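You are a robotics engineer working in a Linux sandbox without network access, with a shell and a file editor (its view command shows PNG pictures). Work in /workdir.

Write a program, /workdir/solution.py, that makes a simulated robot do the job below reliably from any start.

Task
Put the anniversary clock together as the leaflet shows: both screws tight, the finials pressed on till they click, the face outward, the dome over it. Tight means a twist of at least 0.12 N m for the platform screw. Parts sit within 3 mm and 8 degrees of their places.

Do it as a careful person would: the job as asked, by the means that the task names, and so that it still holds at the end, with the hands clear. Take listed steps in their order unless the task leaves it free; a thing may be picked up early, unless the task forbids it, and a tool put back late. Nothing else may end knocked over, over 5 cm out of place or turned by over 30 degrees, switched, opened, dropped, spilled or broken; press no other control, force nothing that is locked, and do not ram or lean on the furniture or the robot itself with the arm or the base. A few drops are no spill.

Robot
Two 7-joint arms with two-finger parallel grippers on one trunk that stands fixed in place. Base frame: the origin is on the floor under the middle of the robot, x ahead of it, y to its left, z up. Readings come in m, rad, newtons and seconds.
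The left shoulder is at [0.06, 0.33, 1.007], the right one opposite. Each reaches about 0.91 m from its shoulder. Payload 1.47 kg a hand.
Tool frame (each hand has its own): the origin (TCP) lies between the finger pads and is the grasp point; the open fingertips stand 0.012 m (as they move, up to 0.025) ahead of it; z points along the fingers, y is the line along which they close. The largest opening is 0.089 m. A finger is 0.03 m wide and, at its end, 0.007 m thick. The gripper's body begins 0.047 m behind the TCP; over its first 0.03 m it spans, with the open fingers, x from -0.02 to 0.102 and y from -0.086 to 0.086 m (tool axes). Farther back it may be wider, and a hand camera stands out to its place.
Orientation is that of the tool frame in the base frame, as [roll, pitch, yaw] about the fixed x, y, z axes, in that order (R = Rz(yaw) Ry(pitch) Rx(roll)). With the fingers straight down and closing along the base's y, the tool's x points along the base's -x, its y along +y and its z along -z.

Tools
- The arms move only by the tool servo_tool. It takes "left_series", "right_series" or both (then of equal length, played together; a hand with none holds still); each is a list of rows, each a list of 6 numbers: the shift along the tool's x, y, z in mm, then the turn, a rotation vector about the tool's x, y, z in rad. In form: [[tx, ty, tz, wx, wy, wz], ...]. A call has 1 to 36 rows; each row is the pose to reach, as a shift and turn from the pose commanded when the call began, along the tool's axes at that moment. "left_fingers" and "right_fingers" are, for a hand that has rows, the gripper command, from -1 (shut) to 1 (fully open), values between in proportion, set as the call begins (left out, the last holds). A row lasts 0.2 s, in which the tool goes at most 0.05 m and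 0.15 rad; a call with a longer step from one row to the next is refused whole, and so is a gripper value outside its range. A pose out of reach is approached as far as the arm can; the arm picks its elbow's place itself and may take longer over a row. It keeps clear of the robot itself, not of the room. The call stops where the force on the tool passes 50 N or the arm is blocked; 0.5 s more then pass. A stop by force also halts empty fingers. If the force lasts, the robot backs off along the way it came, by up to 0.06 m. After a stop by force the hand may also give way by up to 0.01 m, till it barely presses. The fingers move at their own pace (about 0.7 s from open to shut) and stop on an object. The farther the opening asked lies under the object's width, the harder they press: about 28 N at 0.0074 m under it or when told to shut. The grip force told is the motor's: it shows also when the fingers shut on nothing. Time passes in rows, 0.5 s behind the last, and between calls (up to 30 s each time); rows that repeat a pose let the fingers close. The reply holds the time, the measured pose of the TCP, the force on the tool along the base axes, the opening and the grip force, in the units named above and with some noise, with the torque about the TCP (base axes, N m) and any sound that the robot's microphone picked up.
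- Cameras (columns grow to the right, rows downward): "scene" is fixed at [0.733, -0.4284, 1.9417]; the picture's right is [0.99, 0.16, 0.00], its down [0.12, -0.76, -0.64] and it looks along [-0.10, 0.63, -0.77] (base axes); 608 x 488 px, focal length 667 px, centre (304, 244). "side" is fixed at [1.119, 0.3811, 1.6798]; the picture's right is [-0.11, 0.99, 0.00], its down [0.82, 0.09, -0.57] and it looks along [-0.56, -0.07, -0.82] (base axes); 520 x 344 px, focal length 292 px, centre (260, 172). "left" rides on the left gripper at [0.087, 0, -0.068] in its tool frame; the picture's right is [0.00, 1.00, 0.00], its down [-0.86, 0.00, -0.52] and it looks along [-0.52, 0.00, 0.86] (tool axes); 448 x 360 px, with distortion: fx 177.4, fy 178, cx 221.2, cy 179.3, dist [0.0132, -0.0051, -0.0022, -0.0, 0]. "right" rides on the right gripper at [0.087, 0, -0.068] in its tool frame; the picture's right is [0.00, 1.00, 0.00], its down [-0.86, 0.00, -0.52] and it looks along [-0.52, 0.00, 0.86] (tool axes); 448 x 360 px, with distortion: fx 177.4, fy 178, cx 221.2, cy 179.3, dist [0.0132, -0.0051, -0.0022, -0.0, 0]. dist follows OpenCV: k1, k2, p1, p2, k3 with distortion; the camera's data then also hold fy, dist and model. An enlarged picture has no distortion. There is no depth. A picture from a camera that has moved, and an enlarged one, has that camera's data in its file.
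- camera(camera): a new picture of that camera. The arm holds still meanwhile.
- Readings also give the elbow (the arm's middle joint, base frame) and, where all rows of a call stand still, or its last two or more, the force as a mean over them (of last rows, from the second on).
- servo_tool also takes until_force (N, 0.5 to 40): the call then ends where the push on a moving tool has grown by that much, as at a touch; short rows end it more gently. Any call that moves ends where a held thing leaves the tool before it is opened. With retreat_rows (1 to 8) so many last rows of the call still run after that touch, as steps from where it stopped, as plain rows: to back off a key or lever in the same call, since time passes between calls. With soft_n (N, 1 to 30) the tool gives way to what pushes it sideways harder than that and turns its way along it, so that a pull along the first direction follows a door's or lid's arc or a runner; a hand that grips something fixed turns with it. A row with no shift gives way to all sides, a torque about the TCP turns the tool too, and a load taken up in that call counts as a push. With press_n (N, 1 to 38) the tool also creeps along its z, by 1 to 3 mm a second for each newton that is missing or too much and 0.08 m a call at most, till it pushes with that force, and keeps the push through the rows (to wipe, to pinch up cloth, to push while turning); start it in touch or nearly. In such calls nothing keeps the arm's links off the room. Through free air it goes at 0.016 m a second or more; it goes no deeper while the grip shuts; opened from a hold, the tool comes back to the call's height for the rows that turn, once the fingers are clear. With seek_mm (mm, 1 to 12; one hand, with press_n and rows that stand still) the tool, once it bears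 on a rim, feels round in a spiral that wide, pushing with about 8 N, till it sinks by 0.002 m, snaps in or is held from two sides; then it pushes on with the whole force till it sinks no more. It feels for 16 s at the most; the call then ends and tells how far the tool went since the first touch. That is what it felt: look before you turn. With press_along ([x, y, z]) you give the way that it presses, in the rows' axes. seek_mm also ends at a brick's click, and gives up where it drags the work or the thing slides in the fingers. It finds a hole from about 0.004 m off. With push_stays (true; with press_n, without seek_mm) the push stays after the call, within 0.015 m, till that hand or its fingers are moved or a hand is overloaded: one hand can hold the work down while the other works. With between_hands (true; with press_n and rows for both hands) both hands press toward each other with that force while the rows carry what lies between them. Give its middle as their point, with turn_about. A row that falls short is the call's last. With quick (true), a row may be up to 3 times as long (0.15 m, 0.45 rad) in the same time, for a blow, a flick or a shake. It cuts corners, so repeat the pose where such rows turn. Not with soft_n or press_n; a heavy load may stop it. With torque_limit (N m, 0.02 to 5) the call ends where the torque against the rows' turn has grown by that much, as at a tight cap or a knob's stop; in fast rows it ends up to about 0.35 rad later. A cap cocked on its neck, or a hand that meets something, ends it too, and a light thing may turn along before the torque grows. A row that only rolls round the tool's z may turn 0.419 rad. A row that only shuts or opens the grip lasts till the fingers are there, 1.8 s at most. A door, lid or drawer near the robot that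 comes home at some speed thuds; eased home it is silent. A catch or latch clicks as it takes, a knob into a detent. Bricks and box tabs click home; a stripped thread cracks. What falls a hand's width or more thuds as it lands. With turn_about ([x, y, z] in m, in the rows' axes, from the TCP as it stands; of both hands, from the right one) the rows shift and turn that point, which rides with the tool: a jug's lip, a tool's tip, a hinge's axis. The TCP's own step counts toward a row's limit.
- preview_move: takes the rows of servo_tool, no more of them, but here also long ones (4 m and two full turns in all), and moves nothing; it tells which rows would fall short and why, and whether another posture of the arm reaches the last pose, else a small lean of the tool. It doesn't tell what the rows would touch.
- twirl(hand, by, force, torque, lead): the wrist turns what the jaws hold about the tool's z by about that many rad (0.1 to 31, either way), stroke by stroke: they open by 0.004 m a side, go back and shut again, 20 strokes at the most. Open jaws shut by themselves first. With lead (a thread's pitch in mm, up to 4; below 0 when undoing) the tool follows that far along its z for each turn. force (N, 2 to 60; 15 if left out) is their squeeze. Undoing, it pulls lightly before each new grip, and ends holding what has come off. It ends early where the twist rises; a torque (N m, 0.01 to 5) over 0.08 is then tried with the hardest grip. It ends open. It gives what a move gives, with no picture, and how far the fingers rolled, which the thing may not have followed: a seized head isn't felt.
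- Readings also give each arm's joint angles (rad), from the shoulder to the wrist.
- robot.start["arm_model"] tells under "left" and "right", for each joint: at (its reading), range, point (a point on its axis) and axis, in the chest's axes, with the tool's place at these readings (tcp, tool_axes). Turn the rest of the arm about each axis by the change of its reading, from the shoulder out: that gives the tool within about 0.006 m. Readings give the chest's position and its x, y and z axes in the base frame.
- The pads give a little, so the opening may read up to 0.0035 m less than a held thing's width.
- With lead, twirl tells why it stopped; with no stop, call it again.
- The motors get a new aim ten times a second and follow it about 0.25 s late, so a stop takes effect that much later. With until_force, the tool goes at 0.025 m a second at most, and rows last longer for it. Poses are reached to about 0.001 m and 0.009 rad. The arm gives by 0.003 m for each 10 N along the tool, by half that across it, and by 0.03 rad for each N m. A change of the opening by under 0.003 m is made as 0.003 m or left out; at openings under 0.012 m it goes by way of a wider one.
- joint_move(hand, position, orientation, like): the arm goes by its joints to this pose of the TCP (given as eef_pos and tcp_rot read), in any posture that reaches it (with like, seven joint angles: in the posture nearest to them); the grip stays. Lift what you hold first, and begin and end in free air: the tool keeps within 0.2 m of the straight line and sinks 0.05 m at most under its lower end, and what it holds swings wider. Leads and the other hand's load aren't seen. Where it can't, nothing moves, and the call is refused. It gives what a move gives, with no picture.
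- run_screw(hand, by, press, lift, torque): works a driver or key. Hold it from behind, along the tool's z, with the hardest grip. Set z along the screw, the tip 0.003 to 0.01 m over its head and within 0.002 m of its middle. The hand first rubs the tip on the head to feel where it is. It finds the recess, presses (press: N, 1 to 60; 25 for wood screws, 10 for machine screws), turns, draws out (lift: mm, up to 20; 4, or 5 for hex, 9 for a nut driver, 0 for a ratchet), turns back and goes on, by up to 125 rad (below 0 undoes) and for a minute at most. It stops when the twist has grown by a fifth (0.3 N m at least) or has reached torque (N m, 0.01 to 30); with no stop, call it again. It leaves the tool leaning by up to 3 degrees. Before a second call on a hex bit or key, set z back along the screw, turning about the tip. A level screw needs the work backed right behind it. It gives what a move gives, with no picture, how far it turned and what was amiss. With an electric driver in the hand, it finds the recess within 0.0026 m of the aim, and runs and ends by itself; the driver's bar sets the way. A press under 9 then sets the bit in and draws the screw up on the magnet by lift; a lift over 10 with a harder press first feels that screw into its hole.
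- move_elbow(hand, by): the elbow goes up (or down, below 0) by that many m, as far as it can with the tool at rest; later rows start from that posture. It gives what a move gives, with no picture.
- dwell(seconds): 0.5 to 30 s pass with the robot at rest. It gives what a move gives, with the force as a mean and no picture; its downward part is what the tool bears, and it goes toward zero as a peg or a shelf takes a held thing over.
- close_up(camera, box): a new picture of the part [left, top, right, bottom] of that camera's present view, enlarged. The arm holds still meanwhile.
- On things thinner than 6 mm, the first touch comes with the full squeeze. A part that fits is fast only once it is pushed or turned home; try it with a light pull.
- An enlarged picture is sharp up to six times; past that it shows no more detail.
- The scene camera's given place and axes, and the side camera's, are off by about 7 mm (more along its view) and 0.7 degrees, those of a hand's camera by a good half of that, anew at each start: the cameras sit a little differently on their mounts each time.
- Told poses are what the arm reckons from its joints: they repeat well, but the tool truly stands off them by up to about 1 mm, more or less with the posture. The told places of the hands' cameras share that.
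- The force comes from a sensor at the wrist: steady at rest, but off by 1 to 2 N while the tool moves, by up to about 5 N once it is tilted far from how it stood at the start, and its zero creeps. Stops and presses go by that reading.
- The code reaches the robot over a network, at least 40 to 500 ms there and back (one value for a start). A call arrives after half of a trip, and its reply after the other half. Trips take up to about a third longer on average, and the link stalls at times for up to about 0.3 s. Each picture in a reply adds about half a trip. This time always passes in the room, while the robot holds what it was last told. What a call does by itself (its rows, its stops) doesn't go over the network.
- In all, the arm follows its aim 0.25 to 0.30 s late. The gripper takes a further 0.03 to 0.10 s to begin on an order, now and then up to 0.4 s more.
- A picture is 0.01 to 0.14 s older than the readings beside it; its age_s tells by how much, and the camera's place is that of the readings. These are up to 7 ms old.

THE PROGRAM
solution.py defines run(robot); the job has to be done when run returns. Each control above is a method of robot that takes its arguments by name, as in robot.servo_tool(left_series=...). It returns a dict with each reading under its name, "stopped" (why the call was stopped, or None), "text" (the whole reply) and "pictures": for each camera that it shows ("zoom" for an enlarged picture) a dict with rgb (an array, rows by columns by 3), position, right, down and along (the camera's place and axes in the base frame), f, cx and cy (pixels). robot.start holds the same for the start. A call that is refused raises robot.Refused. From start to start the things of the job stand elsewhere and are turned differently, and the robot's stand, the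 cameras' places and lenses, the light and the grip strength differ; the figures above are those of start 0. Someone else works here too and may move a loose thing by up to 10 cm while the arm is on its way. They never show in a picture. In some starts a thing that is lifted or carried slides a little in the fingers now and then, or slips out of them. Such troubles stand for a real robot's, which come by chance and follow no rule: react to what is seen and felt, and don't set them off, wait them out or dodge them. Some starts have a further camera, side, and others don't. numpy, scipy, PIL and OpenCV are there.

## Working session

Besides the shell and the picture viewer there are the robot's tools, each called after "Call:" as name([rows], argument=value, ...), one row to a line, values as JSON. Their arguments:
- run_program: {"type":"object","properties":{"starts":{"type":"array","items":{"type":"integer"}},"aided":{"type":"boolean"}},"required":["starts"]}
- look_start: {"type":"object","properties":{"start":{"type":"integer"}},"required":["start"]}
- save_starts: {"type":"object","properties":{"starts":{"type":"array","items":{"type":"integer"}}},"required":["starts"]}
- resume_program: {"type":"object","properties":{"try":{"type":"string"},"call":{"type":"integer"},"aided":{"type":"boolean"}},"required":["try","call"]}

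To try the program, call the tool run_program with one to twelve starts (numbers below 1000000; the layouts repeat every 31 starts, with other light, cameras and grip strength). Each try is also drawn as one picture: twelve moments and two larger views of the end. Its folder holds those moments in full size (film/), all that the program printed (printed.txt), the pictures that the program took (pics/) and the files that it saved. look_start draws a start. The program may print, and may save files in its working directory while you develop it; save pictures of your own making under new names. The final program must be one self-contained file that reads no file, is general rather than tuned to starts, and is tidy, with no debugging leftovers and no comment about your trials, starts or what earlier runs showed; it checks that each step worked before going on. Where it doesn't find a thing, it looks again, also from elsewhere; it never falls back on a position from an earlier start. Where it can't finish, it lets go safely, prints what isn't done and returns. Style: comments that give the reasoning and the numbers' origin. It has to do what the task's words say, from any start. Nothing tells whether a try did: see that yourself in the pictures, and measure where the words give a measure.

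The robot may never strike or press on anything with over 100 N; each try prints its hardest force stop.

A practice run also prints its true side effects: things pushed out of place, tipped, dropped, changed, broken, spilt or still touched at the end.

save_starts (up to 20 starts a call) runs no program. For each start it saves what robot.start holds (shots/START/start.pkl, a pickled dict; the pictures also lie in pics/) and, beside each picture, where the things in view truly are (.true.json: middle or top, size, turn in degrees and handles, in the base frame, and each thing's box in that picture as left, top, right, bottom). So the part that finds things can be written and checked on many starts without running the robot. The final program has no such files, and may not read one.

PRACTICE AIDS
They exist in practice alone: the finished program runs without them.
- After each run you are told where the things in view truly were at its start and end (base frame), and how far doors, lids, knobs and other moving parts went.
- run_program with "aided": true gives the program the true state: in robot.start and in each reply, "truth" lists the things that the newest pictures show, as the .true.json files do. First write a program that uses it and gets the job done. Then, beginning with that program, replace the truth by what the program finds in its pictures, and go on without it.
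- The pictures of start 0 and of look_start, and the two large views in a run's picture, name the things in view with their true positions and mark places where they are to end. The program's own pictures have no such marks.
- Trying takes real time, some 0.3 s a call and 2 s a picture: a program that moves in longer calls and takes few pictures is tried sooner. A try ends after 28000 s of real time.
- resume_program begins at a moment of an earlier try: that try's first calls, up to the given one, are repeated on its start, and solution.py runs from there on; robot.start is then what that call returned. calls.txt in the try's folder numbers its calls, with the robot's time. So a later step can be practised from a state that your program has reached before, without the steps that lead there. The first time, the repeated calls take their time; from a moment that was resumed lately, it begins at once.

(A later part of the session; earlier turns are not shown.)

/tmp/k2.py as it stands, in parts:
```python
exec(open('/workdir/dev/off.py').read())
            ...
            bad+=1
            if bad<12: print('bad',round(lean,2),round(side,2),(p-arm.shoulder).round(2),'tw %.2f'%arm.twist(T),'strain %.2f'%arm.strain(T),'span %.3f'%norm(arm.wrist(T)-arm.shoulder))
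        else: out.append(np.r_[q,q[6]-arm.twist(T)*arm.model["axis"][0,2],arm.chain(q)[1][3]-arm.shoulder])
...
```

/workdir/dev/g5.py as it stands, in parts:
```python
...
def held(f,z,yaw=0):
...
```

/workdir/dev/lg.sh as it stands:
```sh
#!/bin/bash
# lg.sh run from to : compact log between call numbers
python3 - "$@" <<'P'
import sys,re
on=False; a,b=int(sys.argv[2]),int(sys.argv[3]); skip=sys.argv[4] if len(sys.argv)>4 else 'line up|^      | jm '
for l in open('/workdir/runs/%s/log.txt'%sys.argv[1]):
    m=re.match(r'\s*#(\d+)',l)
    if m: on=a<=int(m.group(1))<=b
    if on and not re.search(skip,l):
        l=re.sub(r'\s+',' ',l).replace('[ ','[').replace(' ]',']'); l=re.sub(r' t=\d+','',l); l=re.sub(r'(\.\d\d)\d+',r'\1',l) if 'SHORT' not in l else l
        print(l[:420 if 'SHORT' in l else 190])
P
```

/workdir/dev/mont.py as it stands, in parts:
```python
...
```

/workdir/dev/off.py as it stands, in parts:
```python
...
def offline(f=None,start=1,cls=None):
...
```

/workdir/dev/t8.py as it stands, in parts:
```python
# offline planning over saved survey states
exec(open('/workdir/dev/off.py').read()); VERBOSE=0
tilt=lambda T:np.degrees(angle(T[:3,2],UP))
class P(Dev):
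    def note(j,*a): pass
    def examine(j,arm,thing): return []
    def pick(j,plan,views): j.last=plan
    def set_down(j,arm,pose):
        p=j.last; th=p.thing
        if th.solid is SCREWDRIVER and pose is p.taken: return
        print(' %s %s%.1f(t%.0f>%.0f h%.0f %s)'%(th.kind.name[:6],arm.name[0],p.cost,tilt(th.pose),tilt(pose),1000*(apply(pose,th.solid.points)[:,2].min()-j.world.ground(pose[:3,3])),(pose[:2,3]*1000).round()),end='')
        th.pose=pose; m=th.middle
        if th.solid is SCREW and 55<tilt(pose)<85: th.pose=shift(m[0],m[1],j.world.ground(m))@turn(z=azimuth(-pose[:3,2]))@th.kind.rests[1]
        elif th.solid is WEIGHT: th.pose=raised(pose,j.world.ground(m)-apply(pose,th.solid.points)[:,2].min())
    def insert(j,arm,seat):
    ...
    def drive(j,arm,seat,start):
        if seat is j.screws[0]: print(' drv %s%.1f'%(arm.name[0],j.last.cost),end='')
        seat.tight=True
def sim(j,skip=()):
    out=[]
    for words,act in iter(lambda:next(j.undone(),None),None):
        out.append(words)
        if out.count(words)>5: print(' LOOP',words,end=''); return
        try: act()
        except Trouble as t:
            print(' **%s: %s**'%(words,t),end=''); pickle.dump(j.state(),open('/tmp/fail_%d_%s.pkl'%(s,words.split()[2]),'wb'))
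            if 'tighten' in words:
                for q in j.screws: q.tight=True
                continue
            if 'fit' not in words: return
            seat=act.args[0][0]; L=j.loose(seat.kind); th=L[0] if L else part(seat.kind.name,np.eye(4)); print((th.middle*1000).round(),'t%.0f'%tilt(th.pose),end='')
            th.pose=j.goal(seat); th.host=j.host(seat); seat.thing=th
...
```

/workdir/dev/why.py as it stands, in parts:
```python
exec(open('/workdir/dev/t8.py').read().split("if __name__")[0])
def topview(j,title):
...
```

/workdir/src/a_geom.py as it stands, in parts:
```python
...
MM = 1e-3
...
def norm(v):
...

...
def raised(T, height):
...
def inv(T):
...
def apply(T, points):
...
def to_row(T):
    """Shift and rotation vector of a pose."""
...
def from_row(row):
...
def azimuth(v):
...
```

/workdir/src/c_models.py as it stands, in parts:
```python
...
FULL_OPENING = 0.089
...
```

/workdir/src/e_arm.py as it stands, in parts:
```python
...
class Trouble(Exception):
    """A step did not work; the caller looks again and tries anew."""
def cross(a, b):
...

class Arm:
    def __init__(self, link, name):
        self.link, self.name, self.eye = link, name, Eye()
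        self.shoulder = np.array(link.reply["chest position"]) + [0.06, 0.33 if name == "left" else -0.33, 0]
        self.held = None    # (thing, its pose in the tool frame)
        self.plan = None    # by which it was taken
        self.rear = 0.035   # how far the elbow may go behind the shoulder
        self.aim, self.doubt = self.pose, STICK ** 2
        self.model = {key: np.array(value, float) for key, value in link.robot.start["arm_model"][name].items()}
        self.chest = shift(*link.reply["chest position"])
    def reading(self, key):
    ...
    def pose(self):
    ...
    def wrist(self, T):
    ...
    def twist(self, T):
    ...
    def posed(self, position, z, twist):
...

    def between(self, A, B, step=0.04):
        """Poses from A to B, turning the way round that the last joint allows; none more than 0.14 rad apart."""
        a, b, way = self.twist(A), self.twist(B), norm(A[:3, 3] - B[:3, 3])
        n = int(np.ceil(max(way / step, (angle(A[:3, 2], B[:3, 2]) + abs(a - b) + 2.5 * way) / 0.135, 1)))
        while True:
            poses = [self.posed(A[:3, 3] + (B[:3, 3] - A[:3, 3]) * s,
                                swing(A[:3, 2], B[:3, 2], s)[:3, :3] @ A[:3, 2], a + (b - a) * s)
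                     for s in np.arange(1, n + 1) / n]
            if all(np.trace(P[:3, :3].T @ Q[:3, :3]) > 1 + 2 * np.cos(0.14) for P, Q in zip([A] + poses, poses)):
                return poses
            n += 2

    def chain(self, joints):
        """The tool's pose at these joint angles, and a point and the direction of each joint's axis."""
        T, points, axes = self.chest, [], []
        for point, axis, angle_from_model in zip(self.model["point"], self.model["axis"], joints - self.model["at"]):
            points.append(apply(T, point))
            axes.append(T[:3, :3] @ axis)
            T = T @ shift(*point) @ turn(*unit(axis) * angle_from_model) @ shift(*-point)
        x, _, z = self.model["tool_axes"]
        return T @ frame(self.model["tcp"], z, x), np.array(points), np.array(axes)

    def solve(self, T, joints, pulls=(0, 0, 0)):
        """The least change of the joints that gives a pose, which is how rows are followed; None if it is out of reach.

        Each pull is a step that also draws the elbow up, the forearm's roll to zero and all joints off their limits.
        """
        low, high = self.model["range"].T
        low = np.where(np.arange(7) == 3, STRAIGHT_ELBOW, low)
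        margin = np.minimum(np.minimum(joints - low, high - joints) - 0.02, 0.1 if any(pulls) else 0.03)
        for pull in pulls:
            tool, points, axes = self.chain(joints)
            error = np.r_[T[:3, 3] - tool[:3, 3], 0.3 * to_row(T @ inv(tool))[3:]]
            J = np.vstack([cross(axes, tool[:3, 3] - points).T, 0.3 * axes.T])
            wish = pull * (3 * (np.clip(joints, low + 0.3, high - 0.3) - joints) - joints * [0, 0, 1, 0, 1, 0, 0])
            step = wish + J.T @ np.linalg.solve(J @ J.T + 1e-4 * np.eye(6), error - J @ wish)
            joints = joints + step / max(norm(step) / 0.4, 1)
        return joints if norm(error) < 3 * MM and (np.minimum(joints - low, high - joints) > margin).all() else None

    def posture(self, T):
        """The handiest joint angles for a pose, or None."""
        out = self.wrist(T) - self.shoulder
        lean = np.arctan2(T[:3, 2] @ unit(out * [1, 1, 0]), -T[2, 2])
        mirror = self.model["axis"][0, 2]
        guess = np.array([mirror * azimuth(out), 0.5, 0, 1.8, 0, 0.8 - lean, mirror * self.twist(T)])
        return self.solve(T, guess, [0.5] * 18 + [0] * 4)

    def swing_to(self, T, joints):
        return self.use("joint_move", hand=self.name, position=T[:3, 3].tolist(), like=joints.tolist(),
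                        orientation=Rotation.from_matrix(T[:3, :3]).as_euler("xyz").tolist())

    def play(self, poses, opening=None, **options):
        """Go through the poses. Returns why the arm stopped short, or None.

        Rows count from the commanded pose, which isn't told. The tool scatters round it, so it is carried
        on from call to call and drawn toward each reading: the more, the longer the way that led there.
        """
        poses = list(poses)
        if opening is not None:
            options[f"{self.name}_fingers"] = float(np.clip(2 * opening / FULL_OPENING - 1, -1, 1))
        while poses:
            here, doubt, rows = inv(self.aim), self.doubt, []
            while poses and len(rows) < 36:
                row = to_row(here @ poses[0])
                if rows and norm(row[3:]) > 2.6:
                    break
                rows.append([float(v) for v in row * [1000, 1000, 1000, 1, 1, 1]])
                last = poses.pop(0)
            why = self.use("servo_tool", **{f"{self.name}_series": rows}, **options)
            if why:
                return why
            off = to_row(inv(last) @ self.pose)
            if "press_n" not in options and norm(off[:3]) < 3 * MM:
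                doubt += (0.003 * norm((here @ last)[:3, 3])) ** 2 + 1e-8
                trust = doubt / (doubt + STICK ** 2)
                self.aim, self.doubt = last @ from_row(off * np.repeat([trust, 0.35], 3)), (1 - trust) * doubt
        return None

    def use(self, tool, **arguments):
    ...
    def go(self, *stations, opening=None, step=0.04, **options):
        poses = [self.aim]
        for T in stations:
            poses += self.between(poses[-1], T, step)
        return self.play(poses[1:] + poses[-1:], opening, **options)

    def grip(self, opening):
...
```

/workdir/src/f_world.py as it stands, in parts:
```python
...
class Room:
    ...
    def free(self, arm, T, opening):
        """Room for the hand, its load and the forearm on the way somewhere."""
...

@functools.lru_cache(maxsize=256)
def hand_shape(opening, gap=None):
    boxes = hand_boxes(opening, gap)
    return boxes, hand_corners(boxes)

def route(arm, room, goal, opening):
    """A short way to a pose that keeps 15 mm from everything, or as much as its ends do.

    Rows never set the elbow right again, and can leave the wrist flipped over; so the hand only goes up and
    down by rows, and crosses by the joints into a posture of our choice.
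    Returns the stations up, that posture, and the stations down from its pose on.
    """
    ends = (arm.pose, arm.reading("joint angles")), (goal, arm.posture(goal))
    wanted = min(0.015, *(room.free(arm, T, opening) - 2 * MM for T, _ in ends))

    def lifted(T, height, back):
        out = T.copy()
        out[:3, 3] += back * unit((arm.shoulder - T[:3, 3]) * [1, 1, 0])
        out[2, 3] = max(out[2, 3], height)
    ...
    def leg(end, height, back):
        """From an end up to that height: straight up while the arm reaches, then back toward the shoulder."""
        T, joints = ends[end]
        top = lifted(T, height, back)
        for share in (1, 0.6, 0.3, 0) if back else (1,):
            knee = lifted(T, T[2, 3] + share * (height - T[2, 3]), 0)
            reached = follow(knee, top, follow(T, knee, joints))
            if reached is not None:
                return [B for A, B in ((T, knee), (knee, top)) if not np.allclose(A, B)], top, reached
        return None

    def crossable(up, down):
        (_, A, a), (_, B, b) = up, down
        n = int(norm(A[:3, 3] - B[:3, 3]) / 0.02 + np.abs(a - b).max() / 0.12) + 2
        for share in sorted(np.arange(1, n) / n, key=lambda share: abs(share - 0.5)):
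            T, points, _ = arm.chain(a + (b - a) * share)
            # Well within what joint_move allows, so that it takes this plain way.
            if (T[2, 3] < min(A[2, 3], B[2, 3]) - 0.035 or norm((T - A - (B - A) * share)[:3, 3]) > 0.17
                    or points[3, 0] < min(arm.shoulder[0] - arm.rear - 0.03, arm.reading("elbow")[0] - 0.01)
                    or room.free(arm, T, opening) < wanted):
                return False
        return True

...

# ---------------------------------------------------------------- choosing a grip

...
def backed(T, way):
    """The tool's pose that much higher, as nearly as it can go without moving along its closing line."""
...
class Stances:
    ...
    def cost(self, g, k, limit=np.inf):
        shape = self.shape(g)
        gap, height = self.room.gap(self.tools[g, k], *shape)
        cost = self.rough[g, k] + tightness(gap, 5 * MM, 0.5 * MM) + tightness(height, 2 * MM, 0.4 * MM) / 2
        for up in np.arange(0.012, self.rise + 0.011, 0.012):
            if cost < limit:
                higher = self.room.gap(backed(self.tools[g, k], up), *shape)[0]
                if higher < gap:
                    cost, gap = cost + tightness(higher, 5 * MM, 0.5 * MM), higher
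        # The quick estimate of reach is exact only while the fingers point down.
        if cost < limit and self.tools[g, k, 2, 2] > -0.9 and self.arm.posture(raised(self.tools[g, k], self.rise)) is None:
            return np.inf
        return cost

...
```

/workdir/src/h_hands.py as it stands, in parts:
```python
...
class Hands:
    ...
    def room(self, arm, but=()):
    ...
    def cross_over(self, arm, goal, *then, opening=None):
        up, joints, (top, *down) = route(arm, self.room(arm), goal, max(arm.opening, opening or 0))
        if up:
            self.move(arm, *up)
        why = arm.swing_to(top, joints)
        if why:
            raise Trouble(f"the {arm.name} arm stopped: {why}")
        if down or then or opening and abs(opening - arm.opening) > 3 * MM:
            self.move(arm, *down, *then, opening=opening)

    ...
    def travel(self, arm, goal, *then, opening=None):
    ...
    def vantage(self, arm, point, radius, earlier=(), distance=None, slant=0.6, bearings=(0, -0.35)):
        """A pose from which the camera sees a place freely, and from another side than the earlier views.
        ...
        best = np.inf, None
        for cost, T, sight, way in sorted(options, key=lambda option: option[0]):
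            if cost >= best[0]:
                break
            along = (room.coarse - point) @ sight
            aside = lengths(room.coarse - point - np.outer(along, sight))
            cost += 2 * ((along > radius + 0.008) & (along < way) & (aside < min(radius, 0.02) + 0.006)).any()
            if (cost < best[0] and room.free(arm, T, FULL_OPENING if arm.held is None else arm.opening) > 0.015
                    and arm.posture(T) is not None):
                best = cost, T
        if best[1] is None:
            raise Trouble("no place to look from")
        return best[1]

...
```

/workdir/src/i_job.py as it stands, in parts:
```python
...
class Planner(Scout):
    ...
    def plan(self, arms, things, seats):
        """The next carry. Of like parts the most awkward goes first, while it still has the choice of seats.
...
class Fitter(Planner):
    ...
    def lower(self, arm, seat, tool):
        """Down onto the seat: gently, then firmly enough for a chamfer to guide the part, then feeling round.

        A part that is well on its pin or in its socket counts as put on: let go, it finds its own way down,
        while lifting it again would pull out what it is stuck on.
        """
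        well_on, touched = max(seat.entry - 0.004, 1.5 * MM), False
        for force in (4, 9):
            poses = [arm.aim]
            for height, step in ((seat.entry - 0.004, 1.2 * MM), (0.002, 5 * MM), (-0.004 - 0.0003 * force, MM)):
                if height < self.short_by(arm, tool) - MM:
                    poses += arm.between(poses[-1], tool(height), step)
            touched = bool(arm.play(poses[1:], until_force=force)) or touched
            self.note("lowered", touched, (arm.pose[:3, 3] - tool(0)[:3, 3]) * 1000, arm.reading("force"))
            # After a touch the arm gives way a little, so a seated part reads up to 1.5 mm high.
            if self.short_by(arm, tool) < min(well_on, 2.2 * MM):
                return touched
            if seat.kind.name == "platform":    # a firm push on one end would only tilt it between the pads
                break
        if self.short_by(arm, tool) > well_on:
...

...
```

```bash
cd /workdir; python - <<'P'
s=open('/workdir/src/e_arm.py').read()
a=s.index('    def between('); b=s.index('    def chain(')
s=s[:a]+s[b:]
s=s.replace("poses += self.between(","poses += between(")
s=s.replace('''class Arm:
''','''def between(A, B, step):
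    """Poses along the straight way from A to B, at most that far and 0.13 rad apart."""
    row = to_row(inv(A) @ B)
    n = int(max(norm(row[:3]) / step, norm(row[3:]) / 0.13)) + 1
    return [A @ from_row(row * k / n) for k in range(1, n + 1)]


class Arm:
''',1)
s=s.replace('''                if rows and norm(row[3:]) > 2.6:
                    break
''','')
open('/workdir/src/e_arm.py','w').write(s)
s=open('/workdir/src/i_job.py').read()
s=s.replace("arm.between(","between(")
open('/workdir/src/i_job.py','w').write(s)
s=open('/workdir/dev/t8.py').read()
s=s.replace('''    def examine(j,arm,thing): return []
    def pick(j,plan,views): j.last=plan
    def set_down(j,arm,pose):
        p=j.last; th=p.thing
''','''    def examine(j,arm,thing):
        T=j.vantage(arm,thing.middle,thing.solid.radius); j.travel(arm,T,opening=FULL_OPENING); return []
    def pick(j,plan,views):
        j.last=plan; G=plan.taken@plan.grip.pose; j.travel(plan.arm,backed(G,.04),G,backed(G,.04),opening=plan.grip.width+plan.spare+.01); plan.arm.grip(plan.grip.width); plan.arm.held=plan.thing,inv(plan.grip.pose)
    def carry(j,arm,pose,h):
        G=pose@inv(arm.held[1]); j.travel(arm,raised(G,h),G,raised(G,.04)); arm.held=None
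    def set_down(j,arm,pose):
        p=j.last; th=p.thing; j.carry(arm,pose,.03)
''').replace('''        p=j.last
        if p.cost>3''','''        p=j.last; j.carry(arm,p.put,seat.clear+.025)
        if p.cost>3''').replace("        seat.tight=True\ndef","        held=arm.held; j.carry(arm,start,.04); arm.held=held; seat.tight=True\ndef").replace("        except Trouble as t:\n","        except Trouble as t:\n            for a in j.arms: a.held=None\n")
open('/workdir/dev/t8.py','w').write(s)
P
export OMP_NUM_THREADS=1 OPENBLAS_NUM_THREADS=1; (python dev/t8.py 0 1 2 5 6 8 > /tmp/a.txt 2>&1 &) ; python dev/t8.py 9 11 12 13 15 16 > /tmp/b.txt 2>&1; sleep 20; cat /tmp/a.txt /tmp/b.txt
```

```text
/workdir/src/h_hands.py:41: UserWarning: Gimbal lock detected. Setting third angle to zero since it is not possible to uniquely determine all angles.
  self.cross_over(arm, goal, *then, opening=opening)
/workdir/src/e_arm.py:158: UserWarning: Gimbal lock detected. Setting third angle to zero since it is not possible to uniquely determine all angles.
  why = self.link.call(tool, **arguments)
0: plat l5.5 **fit the screw (2 to go): no free way for the hand**[802. 119. 744.] t180 scre l3.5 **tighten the screws: no free way for the hand** **fit the finial (2 to go): no free way for the hand**[759. 169. 753.] t89  58s
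1: plat l6.2 drv r3.7 **tighten the screws: no free way for the hand** finial r8.9(t90>90 h0 [580. 150.]) **fit the finial (2 to go): no free way for the hand**[ 869. -169.  746.] t91 **fit the finial (1 to go): no free way for the hand**[566. 158. 746.] t90  67s
2: screw l8.9(t180>76 h14 [626. 369.]) drv r2.3 **tighten the screws: no free way for the hand** finial r6.6(t91>90 h0 [634.  -9.]) **fit the finial (1 to go): no free way for the hand**[623.   2. 746.] t90  75s
5: plat l4.2 screw l5.9(t0>0 h0 [679. 225.]) screw r4.3(t0>0 h0 [564. -37.]) drv l2.2 finial r7.4(t90>90 h0 [579. -31.]) dome l3.2(t0>0 h0 [610. 607.])  76s
/workdir/src/h_hands.py:41: UserWarning: Gimbal lock detected. Setting third angle to zero since it is not possible to uniquely determine all angles.
  self.cross_over(arm, goal, *then, opening=opening)
/workdir/src/e_arm.py:158: UserWarning: Gimbal lock detected. Setting third angle to zero since it is not possible to uniquely determine all angles.
  why = self.link.call(tool, **arguments)
9: weight l6.1(t89>90 h0 [588. -32.]) **fit the weight (3 to go): no free way for the hand**[580. -34. 748.] t90 plat l6.1 **fit the screw (2 to go): no free way for the hand**[ 745. -365.  744.] t0 **fit the screw (1 to go): no free way for the hand**[ 593. -372.  744.] t180 drv l2.2 finial r6.4(t91>90 h0 [581. -39.]) dome r2.0(t0>0 h0 [ 654. -429.]) finial r6.3(t91>90 h0 [591. -39.])  102s
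11: weight l6.7(t89>90 h0 [585. -35.]) **fit the screw (2 to go): no free way for the hand**[ 545. -268.  744.] t180 dome l2.8(t0>0 h0 [758. 590.]) drv r2.3 **tighten the screws: no free way for the hand** finial r7.7(t91>90 h0 [ 653. -117.]) **fit the finial (1 to go): no free way for the hand**[ 645. -104.  754.] t90  103s
12: screw r4.5(t0>0 h0 [557. -21.]) drv l2.3 finial r6.0(t90>90 h0 [581. -39.]) fini r3.5  57s
13: plat l5.8 screwd l1.7(t82>83 h0 [633. 610.]) scre l3.3 screw l6.5(t44>0 h0 [571. 382.]) drv l2.6Traceback (most recent call last):
  File "/workdir/dev/t8.py", line 50, in <module>
    j=offline('/workdir/dev/states/%d.pkl'%s,s,P); with_truth_rest(j,s); t0=time.time(); print(s,end=':'); sim(j); print('  %.0fs'%(time.time()-t0),flush=True)
                                                                                                           ~~~^^^
  File "/workdir/dev/t8.py", line 32, in sim
    try: act()
         ~~~^^
  File "/workdir/src/i_job.py", line 207, in bring
    plan = self.take(self.loose(seats[0].kind), lambda arms, things: self.plan(arms, things, seats))
  File "/workdir/src/i_job.py", line 189, in take
    views = self.examine(first.arm or self.nearer_arm(thing.middle), thing)
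  File "/workdir/dev/t8.py", line 7, in examine
    T=j.vantage(arm,thing.middle,thing.solid.radius); j.travel(arm,T,opening=FULL_OPENING); return []
                                                      ~~~~~~~~^^^^^^^^^^^^^^^^^^^^^^^^^^^^
  File "/workdir/src/h_hands.py", line 41, in travel
    self.cross_over(arm, goal, *then, opening=opening)
    ~~~~~~~~~~~~~~~^^^^^^^^^^^^^^^^^^^^^^^^^^^^^^^^^^^
  File "/workdir/src/h_hands.py", line 23, in cross_over
    self.move(arm, *up)
    ~~~~~~~~~^^^^^^^^^^
  File "/workdir/src/h_hands.py", line 16, in move
    why = arm.go(*stations, **options)
  File "/workdir/src/e_arm.py", line 169, in go
    return self.play(poses[1:] + poses[-1:], opening, **options)
           ~~~~~~~~~^^^^^^^^^^^^^^^^^^^^^^^^^^^^^^^^^^^^^^^^^^^^
  File "/workdir/src/e_arm.py", line 147, in play
    why = self.use("servo_tool", **{f"{self.name}_series": rows}, **options)
  File "/workdir/src/e_arm.py", line 158, in use
    why = self.link.call(tool, **arguments)
  File "/workdir/src/e_arm.py", line 184, in call
    self.reply = getattr(self.robot, tool)(**arguments)
                 ~~~~~~~~~~~~~~~~~~~~~~~~~^^^^^^^^^^^^^
  File "<string>", line 19, in servo_tool
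AssertionError: row out of reach
```

```bash
cd /workdir; pkill -f t8.py; python - <<'P'
s=open('/workdir/dev/t8.py').read()
s=s.replace("def sim(j,skip=()):",'''_route=route
def route(arm,room,goal,opening):
    try: return _route(arm,room,goal,opening)
    except Trouble:
        print('\\n  ROUTE',arm.name,'held',arm.held and arm.held[0].kind.name,[f.name for f in traceback.extract_stack()[-6:-2]])
        for T,q in((arm.pose,arm.reading('joint angles')),(goal,arm.posture(goal))):
            o=[]
            for h in np.arange(0,.3,.02):
                q=None if q is None else arm.solve(raised(T,h),q); o.append('%.0f%s'%(1000*room.free(arm,raised(T,h),opening),'x' if q is None else ''))
            print('   ',(T[:3,3]*1000).round(),'z',T[:3,2],'tw %.1f'%arm.twist(T),'q',arm.posture(T),' '.join(o))
        raise
def sim(j,skip=()):''')
s=s.replace("exec(open","import warnings; warnings.simplefilter('ignore')\nexec(open",1)
open('/workdir/dev/t8.py','w').write(s)
P
export OMP_NUM_THREADS=1 OPENBLAS_NUM_THREADS=1; (python dev/t8.py 0 1  > /tmp/a.txt 2>&1 &) ; python dev/t8.py 9 11 > /tmp/b.txt 2>&1; cat /tmp/a.txt /tmp/b.txt
```

```text
0: plat l5.5
  ROUTE left held screw ['bring', 'set_down', 'carry', 'travel']
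    [791. 112. 809.] z [ 0.75  0.43 -0.5 ] tw -1.1 q [ 1.01  1.24 -0.92  1.36 -0.39  0.37  1.65] 20 20 20 20 20 20 20 20 20 20 20 20 20 20 20
    [653. 340. 810.] z [-0.18 -0.67 -0.72] tw -1.0 q [-0.46  0.94  0.32  1.25  0.42  1.39  0.93] 20 20 20 20 20 20 20 20 20 20 20 20 20 20 20x
 **fit the screw (2 to go): no free way for the hand**[802. 119. 744.] t180 scre l3.5
  ROUTE left held None ['tighten', 'take', 'pick', 'travel']
    [597. 275. 813.] z [ 0.21 -0.48 -0.85] tw 0.1 q [-0.45  0.41  0.45  2.13  0.7   0.54 -0.57] 20 20 20 20 20 20 20 20 20 20 20 20 20 20 20
    [593. 279. 825.] z [ 0.45 -0.58 -0.68] tw 1.1 q [-1.28  0.87  1.19  2.37 -0.04  0.06 -1.25] 20 20 20 20 20 20 20 20 20 20 20 20 20 20 20
 **tighten the screws: no free way for the hand**
  ROUTE left held None ['bring', 'take', 'pick', 'travel']
    [691. 189. 821.] z [ 0.18 -0.49 -0.85] tw -0.4 q [-0.25  0.68  0.43  1.71  0.42  0.61  0.08] 20 20 20 20 20 20 20 20 20 20 20 20 20 20 20
    [756. 163. 814.] z [ 0.41  0.76 -0.51] tw -1.6 q [ 0.78  1.23 -0.57  0.97 -0.55  1.14  1.9 ] 20 20 20 20 20 20 20 20 20 20 20 20 20 20x 20x
 **fit the finial (2 to go): no free way for the hand**[759. 169. 753.] t89  61s
1: plat l6.2 drv r3.7
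  ROUTE right held screwdriver ['tighten', 'drive', 'carry', 'travel']
    [ 573. -132.  826.] z [ 0.26 -0.02 -0.97] tw -1.1 q [ 0.51  0.34 -0.12  2.13 -0.18  0.45 -0.99] 20 20 20 20 20 20 20 20 20 20 20 20 20 20 20
    [589. -33. 956.] z [ 0.09  0.99 -0.12] tw -1.4 q [-0.96  1.44  1.47  2.07  0.11  0.38 -1.67] 20 20 20 20 20 20 20 20 20 20 20 20 20 20 20
 **tighten the screws: no free way for the hand** finial r8.9(t90>90 h0 [580. 150.])
  ROUTE left held finial ['bring', 'insert', 'carry', 'travel']
    [561. 161. 807.] z [-0. -0. -1.] tw 0.2 q [ 0.33  0.41 -0.    1.99 -0.    0.74 -0.2 ] 20 20 20 20 20 20 20 20 20 20 20 20 20 20 20
    [611.  67. 925.] z [-0.09 -1.    0.  ] tw -1.5 q [-0.55  0.92  0.77  1.7   1.09  1.2   0.81] 20 20 20 20 20 20 20 20 20 20 20 20 20 20 20
 **fit the finial (2 to go): no free way for the hand**[ 869. -169.  746.] t91
  ROUTE left held finial ['bring', 'insert', 'carry', 'travel']
    [561. 161. 807.] z [-0. -0. -1.] tw 0.2 q [ 0.33  0.41 -0.    1.99 -0.    0.74 -0.2 ] 20 20 20 20 20 20 20 20 20 20 20 20 20 20 20
    [611.  67. 925.] z [-0.09 -1.    0.  ] tw -1.5 q [-0.55  0.92  0.77  1.7   1.09  1.2   0.81] 20 20 20 20 20 20 20 20 20 20 20 20 20 20 20
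 **fit the finial (1 to go): no free way for the hand**[566. 158. 746.] t90  73s
9: weight l6.1(t89>90 h0 [588. -32.])
  ROUTE left held None ['bring', 'take', 'pick', 'travel']
    [545. -40. 798.] z [ 0.48  0.2  -0.85] tw -0.1 q [ 1.21  0.65 -0.49  1.86 -0.45  0.54  0.39] 20 20 20 20 20 20 20 20 20 20 20 20 20 20 20
    [567. -38. 806.] z [ 0.84  0.22 -0.5 ] tw -1.2 q [ 1.83  1.22 -1.15  1.99 -0.09  0.19  1.59] 20 20 20 20 20 20 20 20 20 20 20 20 20 20 20
 **fit the weight (3 to go): no free way for the hand**[580. -34. 748.] t90 plat l6.1
  ROUTE right held screw ['bring', 'set_down', 'carry', 'travel']
    [ 578. -372.  808.] z [ 0.9  -0.   -0.44] tw -0.1 q [-0.17  0.7   0.02  2.56 -0.14 -1.23 -0.03] 20 20 20 20 20 20 20 20 20 20 20 20 20 20 20
    [553. -64. 804.] z [ 0.32  0.56 -0.77] tw 2.4 q [-0.54  0.68  0.91  2.34 -0.14 -0.12  2.36] 20 20 20 20 20 20 20 20 20 20 20 20 20 20 20
 **fit the screw (2 to go): no free way for the hand**[ 745. -365.  744.] t0
  ROUTE right held screw ['bring', 'set_down', 'carry', 'travel']
    [ 578. -372.  808.] z [ 0.9  -0.   -0.44] tw -0.1 q [-0.17  0.7   0.02  2.56 -0.14 -1.23 -0.03] 20 20 20 20 20 20 20 20 20 20 20 20 20 20 20
    [553. -64. 804.] z [ 0.32  0.56 -0.77] tw 2.4 q [-0.54  0.68  0.91  2.34 -0.14 -0.12  2.36] 20 20 20 20 20 20 20 20 20 20 20 20 20 20 20
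 **fit the screw (1 to go): no free way for the hand**[ 593. -372.  744.] t180 drv l2.2 finial r6.4(t91>90 h0 [581. -39.]) dome r2.0(t0>0 h0 [ 654. -429.]) finial r6.3(t91>90 h0 [591. -39.])  110s
11: weight l6.7(t89>90 h0 [585. -35.])
  ROUTE right held None ['bring', 'take', 'pick', 'travel']
    [ 477. -276.  814.] z [ 0.34 -0.4  -0.85] tw -0.4 q [ 0.35  0.06 -0.07  2.53 -1.07  0.57  0.42] 20 20 20 20 20 20 20 20 20 20 20 20 20 20 20
    [ 532. -261.  808.] z [ 0.78 -0.45 -0.44] tw 1.1 q [ 1.79  1.24 -1.13  2.64  0.31 -0.29  1.35] 20 20 20 20 20 20 20 20 20 20 20 20 20 20 20
 **fit the screw (2 to go): no free way for the hand**[ 545. -268.  744.] t180 dome l2.8(t0>0 h0 [758. 590.]) drv r2.3
  ROUTE right held screwdriver ['tighten', 'drive', 'carry', 'travel']
    [ 591. -119.  822.] z [ 0.   -0.01 -1.  ] tw -1.3 q [ 0.38  0.51 -0.    1.79 -0.01  0.85 -1.27] 20 20 20 20 20 20 20 20 20 20 20 20 20 20 20
    [605.  10. 955.] z [ 0.19  0.97 -0.12] tw -1.2 q [-0.83  1.51  1.47  2.07 -0.04  0.14 -1.53] 20 20 20 20 20 20 20 20 20 20 20 20 20 20 20
 **tighten the screws: no free way for the hand** finial r7.7(t91>90 h0 [ 653. -117.])
  ROUTE right held None ['bring', 'take', 'examine', 'travel']
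    [587.  41. 933.] z [ 0.83  0.56 -0.  ] tw 0.0 q [ 0.63  0.8   0.01  2.12  0.04 -1.35 -0.01] 20 20 20 20 20 20 20 20 20 20 20 20 20 20 20
    [612. -90. 804.] z [ 0.42 -0.31 -0.85] tw 0.1 q [ 0.97  0.61 -0.49  1.89 -0.47  0.54  0.41] 15 20 20 20 20 20 20 20 20 20 20 20 20 20 20
 **fit the finial (1 to go): no free way for the hand**[ 645. -104.  754.] t90  105s
```

```bash
cd /workdir; ls shots/1/pics shots/0/pics | head -20; python dev/mont.py 3 0.75 shots/1/pics/*scene.png shots/0/pics/*scene.png shots/12/pics/*scene.png shots/1/pics/*side.png shots/0/pics/*side.png shots/12/pics/*side.png 2>&1 | tail -1
```

```text
shots/0/pics:
000_left.json
000_left.png
000_left.true.json
000_right.json
000_right.png
000_right.true.json
000_scene.json
000_scene.png
000_scene.true.json
000_side.json
000_side.png
000_side.true.json

shots/1/pics:
000_left.json
000_left.png
000_left.true.json
000_right.json
000_right.png
```

View /tmp/a.png

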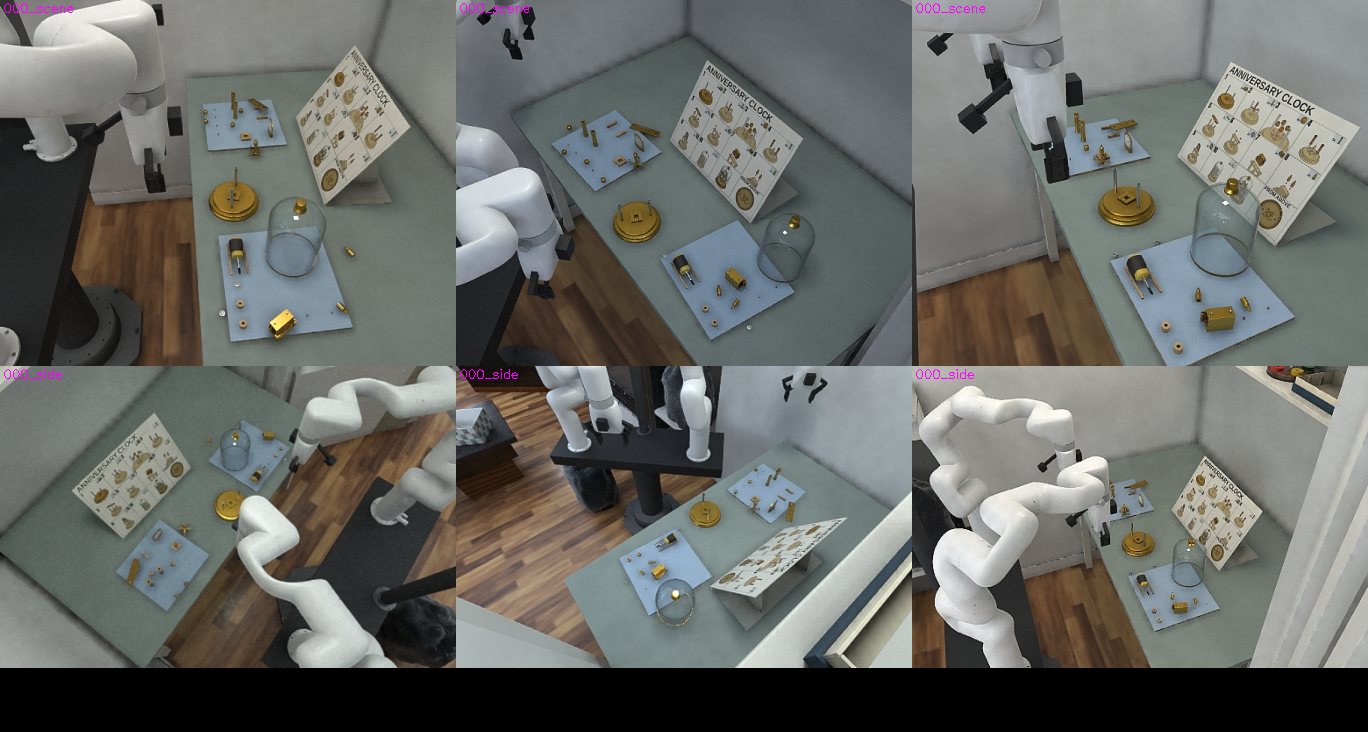

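```bash
cd /workdir; python - <<'P'
s=open('/workdir/src/e_arm.py').read()
s=s.replace('''            wish = pull * (3 * (np.clip(joints, low + 0.3, high - 0.3) - joints) - joints * [0, 0, 1, 0, 1, 0, 0])
''','''            wish = 3 * (np.clip(joints, low + 0.3, high - 0.3) - joints) - joints * [0, 0, 0.3, 0, 0.5, 0, 0]
            wish[:3] += 9 * cross(axes[:3], points[3] - points[:3])[:, 2]
            wish *= pull
''')
s=s.replace("[0.5] * 18 + [0] * 4","[0.25] * 20 + [0.1] * 2 + [0] * 3")
open('/workdir/src/e_arm.py','w').write(s)
P
python - <<'P'
s=open('/tmp/k2.py').read().replace("if bad<12","if bad<6")
open('/tmp/k2.py','w').write(s)
P
python /tmp/k2.py
```

```text
[ 0.21 -0.62 -0.09 -0.92  0.44  1.93]
bad 0.94 0.73 [ 0.51  0.36 -0.01] tw -2.83 strain 0.76 span 0.437
bad 1.49 -0.78 [ 0.62  0.08 -0.  ] tw -2.02 strain 0.16 span 0.416
bad 1.46 -0.96 [ 0.48 -0.37 -0.21] tw 2.19 strain 0.17 span 0.465
bad 1.16 -1.32 [ 0.56 -0.08 -0.2 ] tw 2.50 strain 0.55 span 0.486
bad 1.45 -0.67 [0.37 0.22 0.01] tw -2.57 strain 0.93 span 0.217
18 0.008388674855232238
[[-2.31 -0.27 -1.91  0.76 -1.69 -1.54 -2.92 -2.02 -0.12 -0.29 -0.04]
 [-1.36 -0.19 -1.12  0.85 -1.33 -1.41 -2.74 -1.09 -0.02 -0.22  0.02]
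 [-0.06  0.52  0.    1.89 -0.02  0.78  0.08 -0.    0.16  0.    0.23]
 [ 1.32  1.35  1.18  2.75  1.35  1.77  2.74  0.98  0.28  0.21  0.3 ]
 [ 2.67  1.54  1.56  2.88  1.65  2.1   2.9   1.76  0.3   0.28  0.3 ]]
[ 0.05  0.12 -0.59 -0.46 -0.88 -0.53]
bad 1.5 1.43 [ 0.4  -0.29 -0.19] tw -2.56 strain 0.85 span 0.472
bad 1.33 -0.46 [ 0.8   0.   -0.24] tw 2.14 strain 0.17 span 0.579
bad 1.53 -1.69 [ 0.42  0.14 -0.18] tw 2.59 strain 1.12 span 0.495
bad 1.27 1.47 [ 0.38  0.28 -0.12] tw -2.57 strain 0.87 span 0.437
bad 1.38 0.85 [0.69 0.03 0.02] tw -2.33 strain 0.22 span 0.494
17 0.008527033925056458
[[-1.99 -0.33 -1.72  0.82 -1.51 -1.55 -2.87 -1.42 -0.05 -0.28 -0.06]
 [-1.35 -0.24 -1.11  0.88 -1.36 -1.39 -2.76 -1.07 -0.03 -0.23  0.06]
 [ 0.03  0.55 -0.    1.93 -0.04  0.87  0.    0.01  0.15  0.    0.23]
 [ 1.22  1.28  1.15  2.78  1.33  1.82  2.69  1.13  0.28  0.22  0.3 ]
 [ 2.24  1.59  1.91  2.94  1.53  1.93  2.95  1.74  0.3   0.28  0.3 ]]
```

```bash
cd /workdir; cat > /tmp/k3.py <<'P'
exec(open('/workdir/dev/off.py').read())
j=offline(None,1)
for h,p,z,tw in((1,[589,-33,956],[.09,.99,-.12],-1.4),(0,[593,279,825],[.45,-.58,-.68],1.1),(1,[532,-261,808],[.78,-.45,-.44],1.1),(0,[567,-38,806],[.84,.22,-.5],-1.2),(0,[791,112,809],[.75,.43,-.5],-1.1)):
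    arm=j.arms[h]; T=arm.posed(np.array(p)*MM,z,tw); q=arm.posture(T); print(q,arm.chain(q)[1][3]-arm.shoulder)
    q=arm.solve(T,q,[.25]*80+[0]*3); print('   ',q,None if q is None else arm.chain(q)[1][3]-arm.shoulder)
    for j5 in(-1.3,1.3):
      for j6 in (.8,-.8):
        m=arm.model['axis'][0,2]; out=arm.wrist(T)-arm.shoulder
        q=arm.solve(T,np.array([m*azimuth(out),.5,0,1.8,j5,j6,m*tw-j5*.7]),[.25]*20+[0]*3); print('     seed',j5,j6,q,None if q is None else arm.chain(q)[1][3]-arm.shoulder)
P
python /tmp/k3.py
```

```text
[-0.55  0.62  0.83  1.96  1.39  0.98 -2.42] [ 0.19 -0.07  0.22]
    [-0.12  0.48  0.31  1.96  1.58  1.22 -2.44] [ 0.18 -0.01  0.24]
     seed -1.3 0.8 [-0.36  0.53  0.58  1.96  1.49  1.1  -2.44] [ 0.18 -0.04  0.23]
     seed -1.3 -0.8 [ 0.2   0.98 -0.19  1.43 -1.41 -1.47  0.74] [0.27 0.05 0.12]
     seed 1.3 0.8 [-0.11  0.47  0.29  1.96  1.59  1.22 -2.44] [ 0.18 -0.    0.24]
     seed 1.3 -0.8 [-0.08  0.47  0.26  1.96  1.59  1.23 -2.44] [ 0.18 -0.    0.24]
[-0.65  0.38  0.62  2.24  1.35  0.48 -2.21] [0.14 0.07 0.26]
    [-0.35  0.33  0.3   2.23  1.44  0.58 -2.24] [0.14 0.03 0.26]
     seed -1.3 0.8 [-1.19  0.73  1.19  2.33  0.62  0.12 -1.74] [0.12 0.18 0.2 ]
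     seed -1.3 -0.8 [-0.07  0.69 -0.31  1.94 -1.64 -0.95  0.75] [0.22 0.03 0.19]
     seed 1.3 0.8 [-0.29  0.33  0.22  2.23  1.45  0.6  -2.24] [0.14 0.03 0.26]
     seed 1.3 -0.8 [-0.35  0.33  0.29  2.23  1.44  0.58 -2.24] [0.14 0.03 0.26]
[ 1.75  1.2  -1.05  2.62  0.58 -0.3   1.1 ] [-0.01  0.29  0.08]
    [ 0.65  0.74  0.02  2.38  1.2  -1.12 -0.02] [0.19 0.14 0.18]
     seed -1.3 0.8 [ 0.55  0.29 -0.1   2.5  -1.97  0.92  2.79] [0.12 0.06 0.27]
     seed -1.3 -0.8 [ 0.74  0.74 -0.07  2.39  1.21 -1.07  0.01] [0.18 0.16 0.18]
     seed 1.3 0.8 [ 1.1   0.79 -0.41  2.42  1.25 -0.84  0.13] [0.13 0.21 0.17]
     seed 1.3 -0.8 [ 0.62  0.74  0.04  2.38  1.19 -1.13 -0.03] [0.19 0.14 0.18]
[ 1.3   0.72 -0.53  1.88 -1.35  0.63  2.36] [ 0.09 -0.21  0.19]
    [ 1.12  0.67 -0.32  1.87 -1.46  0.74  2.38] [ 0.11 -0.19  0.2 ]
     seed -1.3 0.8 [ 1.11  0.67 -0.3   1.87 -1.47  0.75  2.38] [ 0.11 -0.19  0.2 ]
     seed -1.3 -0.8 [ 1.51  0.83 -0.8   1.9  -1.14  0.47  2.29] [ 0.05 -0.24  0.17]
     seed 1.3 0.8 [ 1.63  0.93 -0.95  1.92 -0.95  0.36  2.18] [ 0.03 -0.26  0.15]
     seed 1.3 -0.8 [ 0.8   1.12  0.35  1.36  1.47 -1.2  -0.82] [ 0.19 -0.22  0.08]
[ 0.79  1.07 -0.56  1.3  -0.98  0.53  1.99] [ 0.22 -0.18  0.1 ]
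    [ 0.73  1.05 -0.46  1.29 -1.08  0.58  2.02] [ 0.22 -0.17  0.11]
     seed -1.3 0.8 [ 0.72  1.04 -0.43  1.29 -1.11  0.59  2.03] [ 0.22 -0.17  0.11]
     seed -1.3 -0.8 [ 0.79  1.07 -0.55  1.3  -0.99  0.54  1.99] [ 0.22 -0.18  0.1 ]
     seed 1.3 0.8 [ 0.86  1.11 -0.67  1.32 -0.84  0.48  1.93] [ 0.21 -0.19  0.09]
     seed 1.3 -0.8 None None
```

```bash
cd /workdir; python - <<'P'
s=open('/workdir/src/e_arm.py').read()
s=s.replace("[0.25] * 20 + [0.1] * 2 + [0] * 3","[0.55] * 26 + [0.2] * 2 + [0] * 3")
open('/workdir/src/e_arm.py','w').write(s)

s=open('/workdir/src/f_world.py').read()
a=s.index('    def crossable('); b=s.index('# ---------------------------------------------------------------- choosing a grip')
s=s[:a]+'''    def crossing(a, b, splits=2):
        """Postures that lead from a to b. The joints move evenly, so the tool sags on a long swing; that one is split."""
        A, B = arm.chain(a)[0], arm.chain(b)[0]
        n = int(norm(A[:3, 3] - B[:3, 3]) / 0.02 + np.abs(a - b).max() / 0.12) + 2
        for share in sorted(np.arange(1, n) / n, key=lambda share: abs(share - 0.5)):
            T, points, _ = arm.chain(a + (b - a) * share)
            # Well within what joint_move allows, so that it takes this plain way.
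            if T[2, 3] < min(A[2, 3], B[2, 3]) - 0.03 or norm((T - A - (B - A) * share)[:3, 3]) > 0.12:
                T = arm.chain((a + b) / 2)[0]
                T[:3, 3] = (A + B)[:3, 3] / 2
                middle = arm.solve(T, (a + b) / 2, [0] * 6) if splits else None
                first = middle is not None and crossing(a, middle, splits - 1)
                second = first and crossing(middle, b, splits - 1)
                return second and first + second
            if room.elbow_gap(arm, points[3]) < min(room.elbow_gap(arm, arm.reading("elbow")), 0) - 0.02:
                return None
            if room.free(arm, T, opening) < wanted:
                return None
        return [b]

    backs, low = (0, 0.04, 0.08, 0.14, 0.22), max(min(T[2, 3] for T, _ in ends), room.world.unseen + 0.03)
    for _, height, back in sorted((rise + 1.2 * back, low + rise, back) for back in backs
                                  for rise in (0, 0.03, 0.06, 0.1, 0.14, 0.18, 0.23, 0.29, 0.36)):
        up, down = (next(filter(None, (leg(end, height, b) for b in backs if b >= back)), None) for end in (0, 1))
        postures = up and down and crossing(up[1], down[1])
        if postures:
            return up[0], postures, down[0][::-1][1:] + [goal] * bool(down[0])
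    raise Trouble("no free way for the hand")


'''+s[b:]
s=s.replace("if not np.allclose(A, B)], top, reached","if not np.allclose(A, B)], reached")
s=s.replace("Returns the stations up, that posture, and the stations down from its pose on.","Returns the stations up, the postures across and the stations down.")
s=s.replace('''

@functools.lru_cache(maxsize=256)
def hand_shape''','''
    def elbow_gap(self, arm, elbow):
        return min(0.55 - abs(apply(self.to_centre, elbow)[0]), elbow[0] - arm.shoulder[0] + arm.rear)

    def suits(self, arm, T):
        """Whether the arm truly reaches a pose, with room for its elbow; strain is only a quick estimate."""
        joints = arm.posture(T)
        return joints is not None and self.elbow_gap(arm, arm.chain(joints)[1][3]) > -0.01


@functools.lru_cache(maxsize=256)
def hand_shape''',1)
s=s.replace('''        # The quick estimate of reach is exact only while the fingers point down.
        if cost < limit and self.tools[g, k, 2, 2] > -0.9 and self.arm.posture(raised(self.tools[g, k], self.rise)) is None:
''','''        leaning = self.tools[g, k, 2, 2] > -0.95
        if cost < limit and leaning and not self.room.suits(self.arm, raised(self.tools[g, k], self.rise)):
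''')
open('/workdir/src/f_world.py','w').write(s)

s=open('/workdir/src/h_hands.py').read()
s=s.replace("and arm.posture(T) is not None):","and room.suits(arm, T)):")
s=s.replace("up, joints, (top, *down) =","up, postures, down =").replace('''        why = arm.swing_to(top, joints)
        if why:
            raise Trouble(f"the {arm.name} arm stopped: {why}")
''','''        for joints in postures:
            arm.swing_to(joints)
''')
open('/workdir/src/h_hands.py','w').write(s)
s=open('/workdir/src/e_arm.py').read()
a=s.index('    def swing_to('); b=s.index('    def play(')
s=s[:a]+'''    def swing_to(self, joints):
        T = self.chain(joints)[0]
        why = self.use("joint_move", hand=self.name, position=T[:3, 3].tolist(), like=joints.tolist(),
                       orientation=Rotation.from_matrix(T[:3, :3]).as_euler("xyz").tolist())
        if why:
            raise Trouble(f"the {self.name} arm stopped: {why}")

'''+s[b:]
open('/workdir/src/e_arm.py','w').write(s)
P
export OMP_NUM_THREADS=1 OPENBLAS_NUM_THREADS=1; python /tmp/k2.py | grep -v "^bad"; (python dev/t8.py 0 1 13 > /tmp/a.txt 2>&1 &) ; python dev/t8.py 9 11 2 > /tmp/b.txt 2>&1; cat /tmp/a.txt /tmp/b.txt
```

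```text
[ 0.21 -0.62 -0.09 -0.92  0.44  1.93]
19 0.010578867793083192
[[-2.21 -0.27 -2.13  0.76 -1.71 -1.54 -2.93 -2.02 -0.09 -0.29 -0.04]
 [-1.23 -0.19 -0.85  0.85 -1.47 -1.42 -2.71 -1.14 -0.02 -0.2   0.02]
 [-0.02  0.52  0.01  1.88 -0.02  0.82  0.09  0.    0.16  0.    0.23]
 [ 1.21  1.33  0.97  2.73  1.47  1.77  2.75  1.06  0.28  0.2   0.3 ]
 [ 2.18  1.53  1.37  2.88  1.68  2.1   2.89  1.77  0.3   0.28  0.3 ]]
[ 0.05  0.12 -0.59 -0.46 -0.88 -0.53]
17 0.010757720470428467
[[-1.99 -0.33 -1.72  0.82 -1.63 -1.55 -2.95 -1.45 -0.05 -0.25 -0.06]
 [-1.2  -0.25 -0.8   0.88 -1.42 -1.39 -2.8  -1.18 -0.03 -0.2   0.07]
 [ 0.03  0.53 -0.    1.93 -0.04  0.88 -0.01  0.01  0.15  0.    0.23]
 [ 1.18  1.2   0.74  2.74  1.5   1.82  2.75  1.19  0.28  0.21  0.3 ]
 [ 2.24  1.6   1.92  2.91  1.62  1.93  2.95  1.76  0.3   0.27  0.3 ]]
0: plat l5.5 screw l9.3(t180>76 h20 [647. 317.]) screw l5.9(t46>0 h0 [622. 405.]) scre l3.5 drv l3.0 fini l3.5  62s
1: plat l6.2 drv r3.7 finial r8.9(t90>90 h0 [580. 150.]) dome r2.0(t0>0 h0 [ 724. -429.]) finial r7.8(t91>90 h0 [ 667. -143.])  77s
13: plat l5.8 screwd l1.7(t82>83 h0 [633. 610.]) scre l3.3 screw l6.5(t44>0 h0 [571. 382.]) drv l2.6 fini l4.1 dome l1.1(t0>0 h0 [364. 917.]) finial l11.5(t91>90 h0 [723. 305.]) screwd l1.3(t83>82 h-1 [633. 200.])  72s
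9: weight l6.1(t89>90 h0 [588. -32.]) plat l6.1 screw r9.2(t180>76 h20 [565. -45.]) screw r5.9(t46>0 h0 [567. -41.]) drv l2.2 finial r6.4(t91>90 h0 [581. -39.]) dome r2.0(t0>0 h0 [ 654. -429.]) finial r6.3(t91>90 h0 [591. -39.])  98s
11: weight l6.7(t89>90 h0 [585. -35.]) screw r9.7(t180>76 h14 [ 632. -222.]) dome l2.8(t0>0 h0 [758. 590.]) screw r5.7(t46>0 h0 [ 665. -144.]) drv r2.3 finial r7.7(t91>90 h0 [ 653. -117.])  117s
2: screw l8.9(t180>76 h14 [626. 369.]) drv r2.3 finial r6.6(t91>90 h0 [634.  -9.])  76s
```

```bash
cd /workdir; ls runs/040_start13 | grep -E "rod|platform" | grep jpg | head -20; dev/lg.sh 040_start13 125 175 | head -50; python dev/mont.py 4 0.75 $(ls runs/040_start13/*rod*.jpg | head -4) $(ls runs/040_start2/*rod*.jpg | head -4)
```

```text
n0111_examine_platform0.jpg
n0111_examine_platform1.jpg
n0113_lastlook_platform0.jpg
n0165_examine_platform0.jpg
n0165_examine_platform1.jpg
n0167_lastlook_platform0.jpg
n0173_inhand_platform0.jpg
n0176_rod_bit0.jpg
n0177_rod_bit0.jpg
n0239_examine_platform0.jpg
n0239_examine_platform1.jpg
n0334_examine_platform0.jpg
n0334_examine_platform1.jpg
#160 survey table 0.74 
#160 plan platform left 0.00 left 2.16 direct [-11. 0. 25.57 -0. -3141.59 -0.] 
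#165 examine platform [403.4 730.5 754.8] tilt 0.0 0.75 
#165 plan platform left 0.00 left 1.62 direct [-11. 0. 25.57 -0. -3141.59 -0.] 
#167 last look platform [403.4 730.3 754.8] tilt 0.0 0.73 0.69 
#170 grip platform 0.02 0.02 [-0.37 0.12 0.05 1.65 -0.03 -1.55] 
#173 in hand platform [409.3 445.1 850.] tilt 3.8 0.67 [-1.99 -0.31 2.63 -1.78 63.54 12.1] 
#174 base base [413.1 445.5 787.7] tilt 0.0 0.93 [0.09 0.02 -0.01 0.09 -0.09 0.03] 
```

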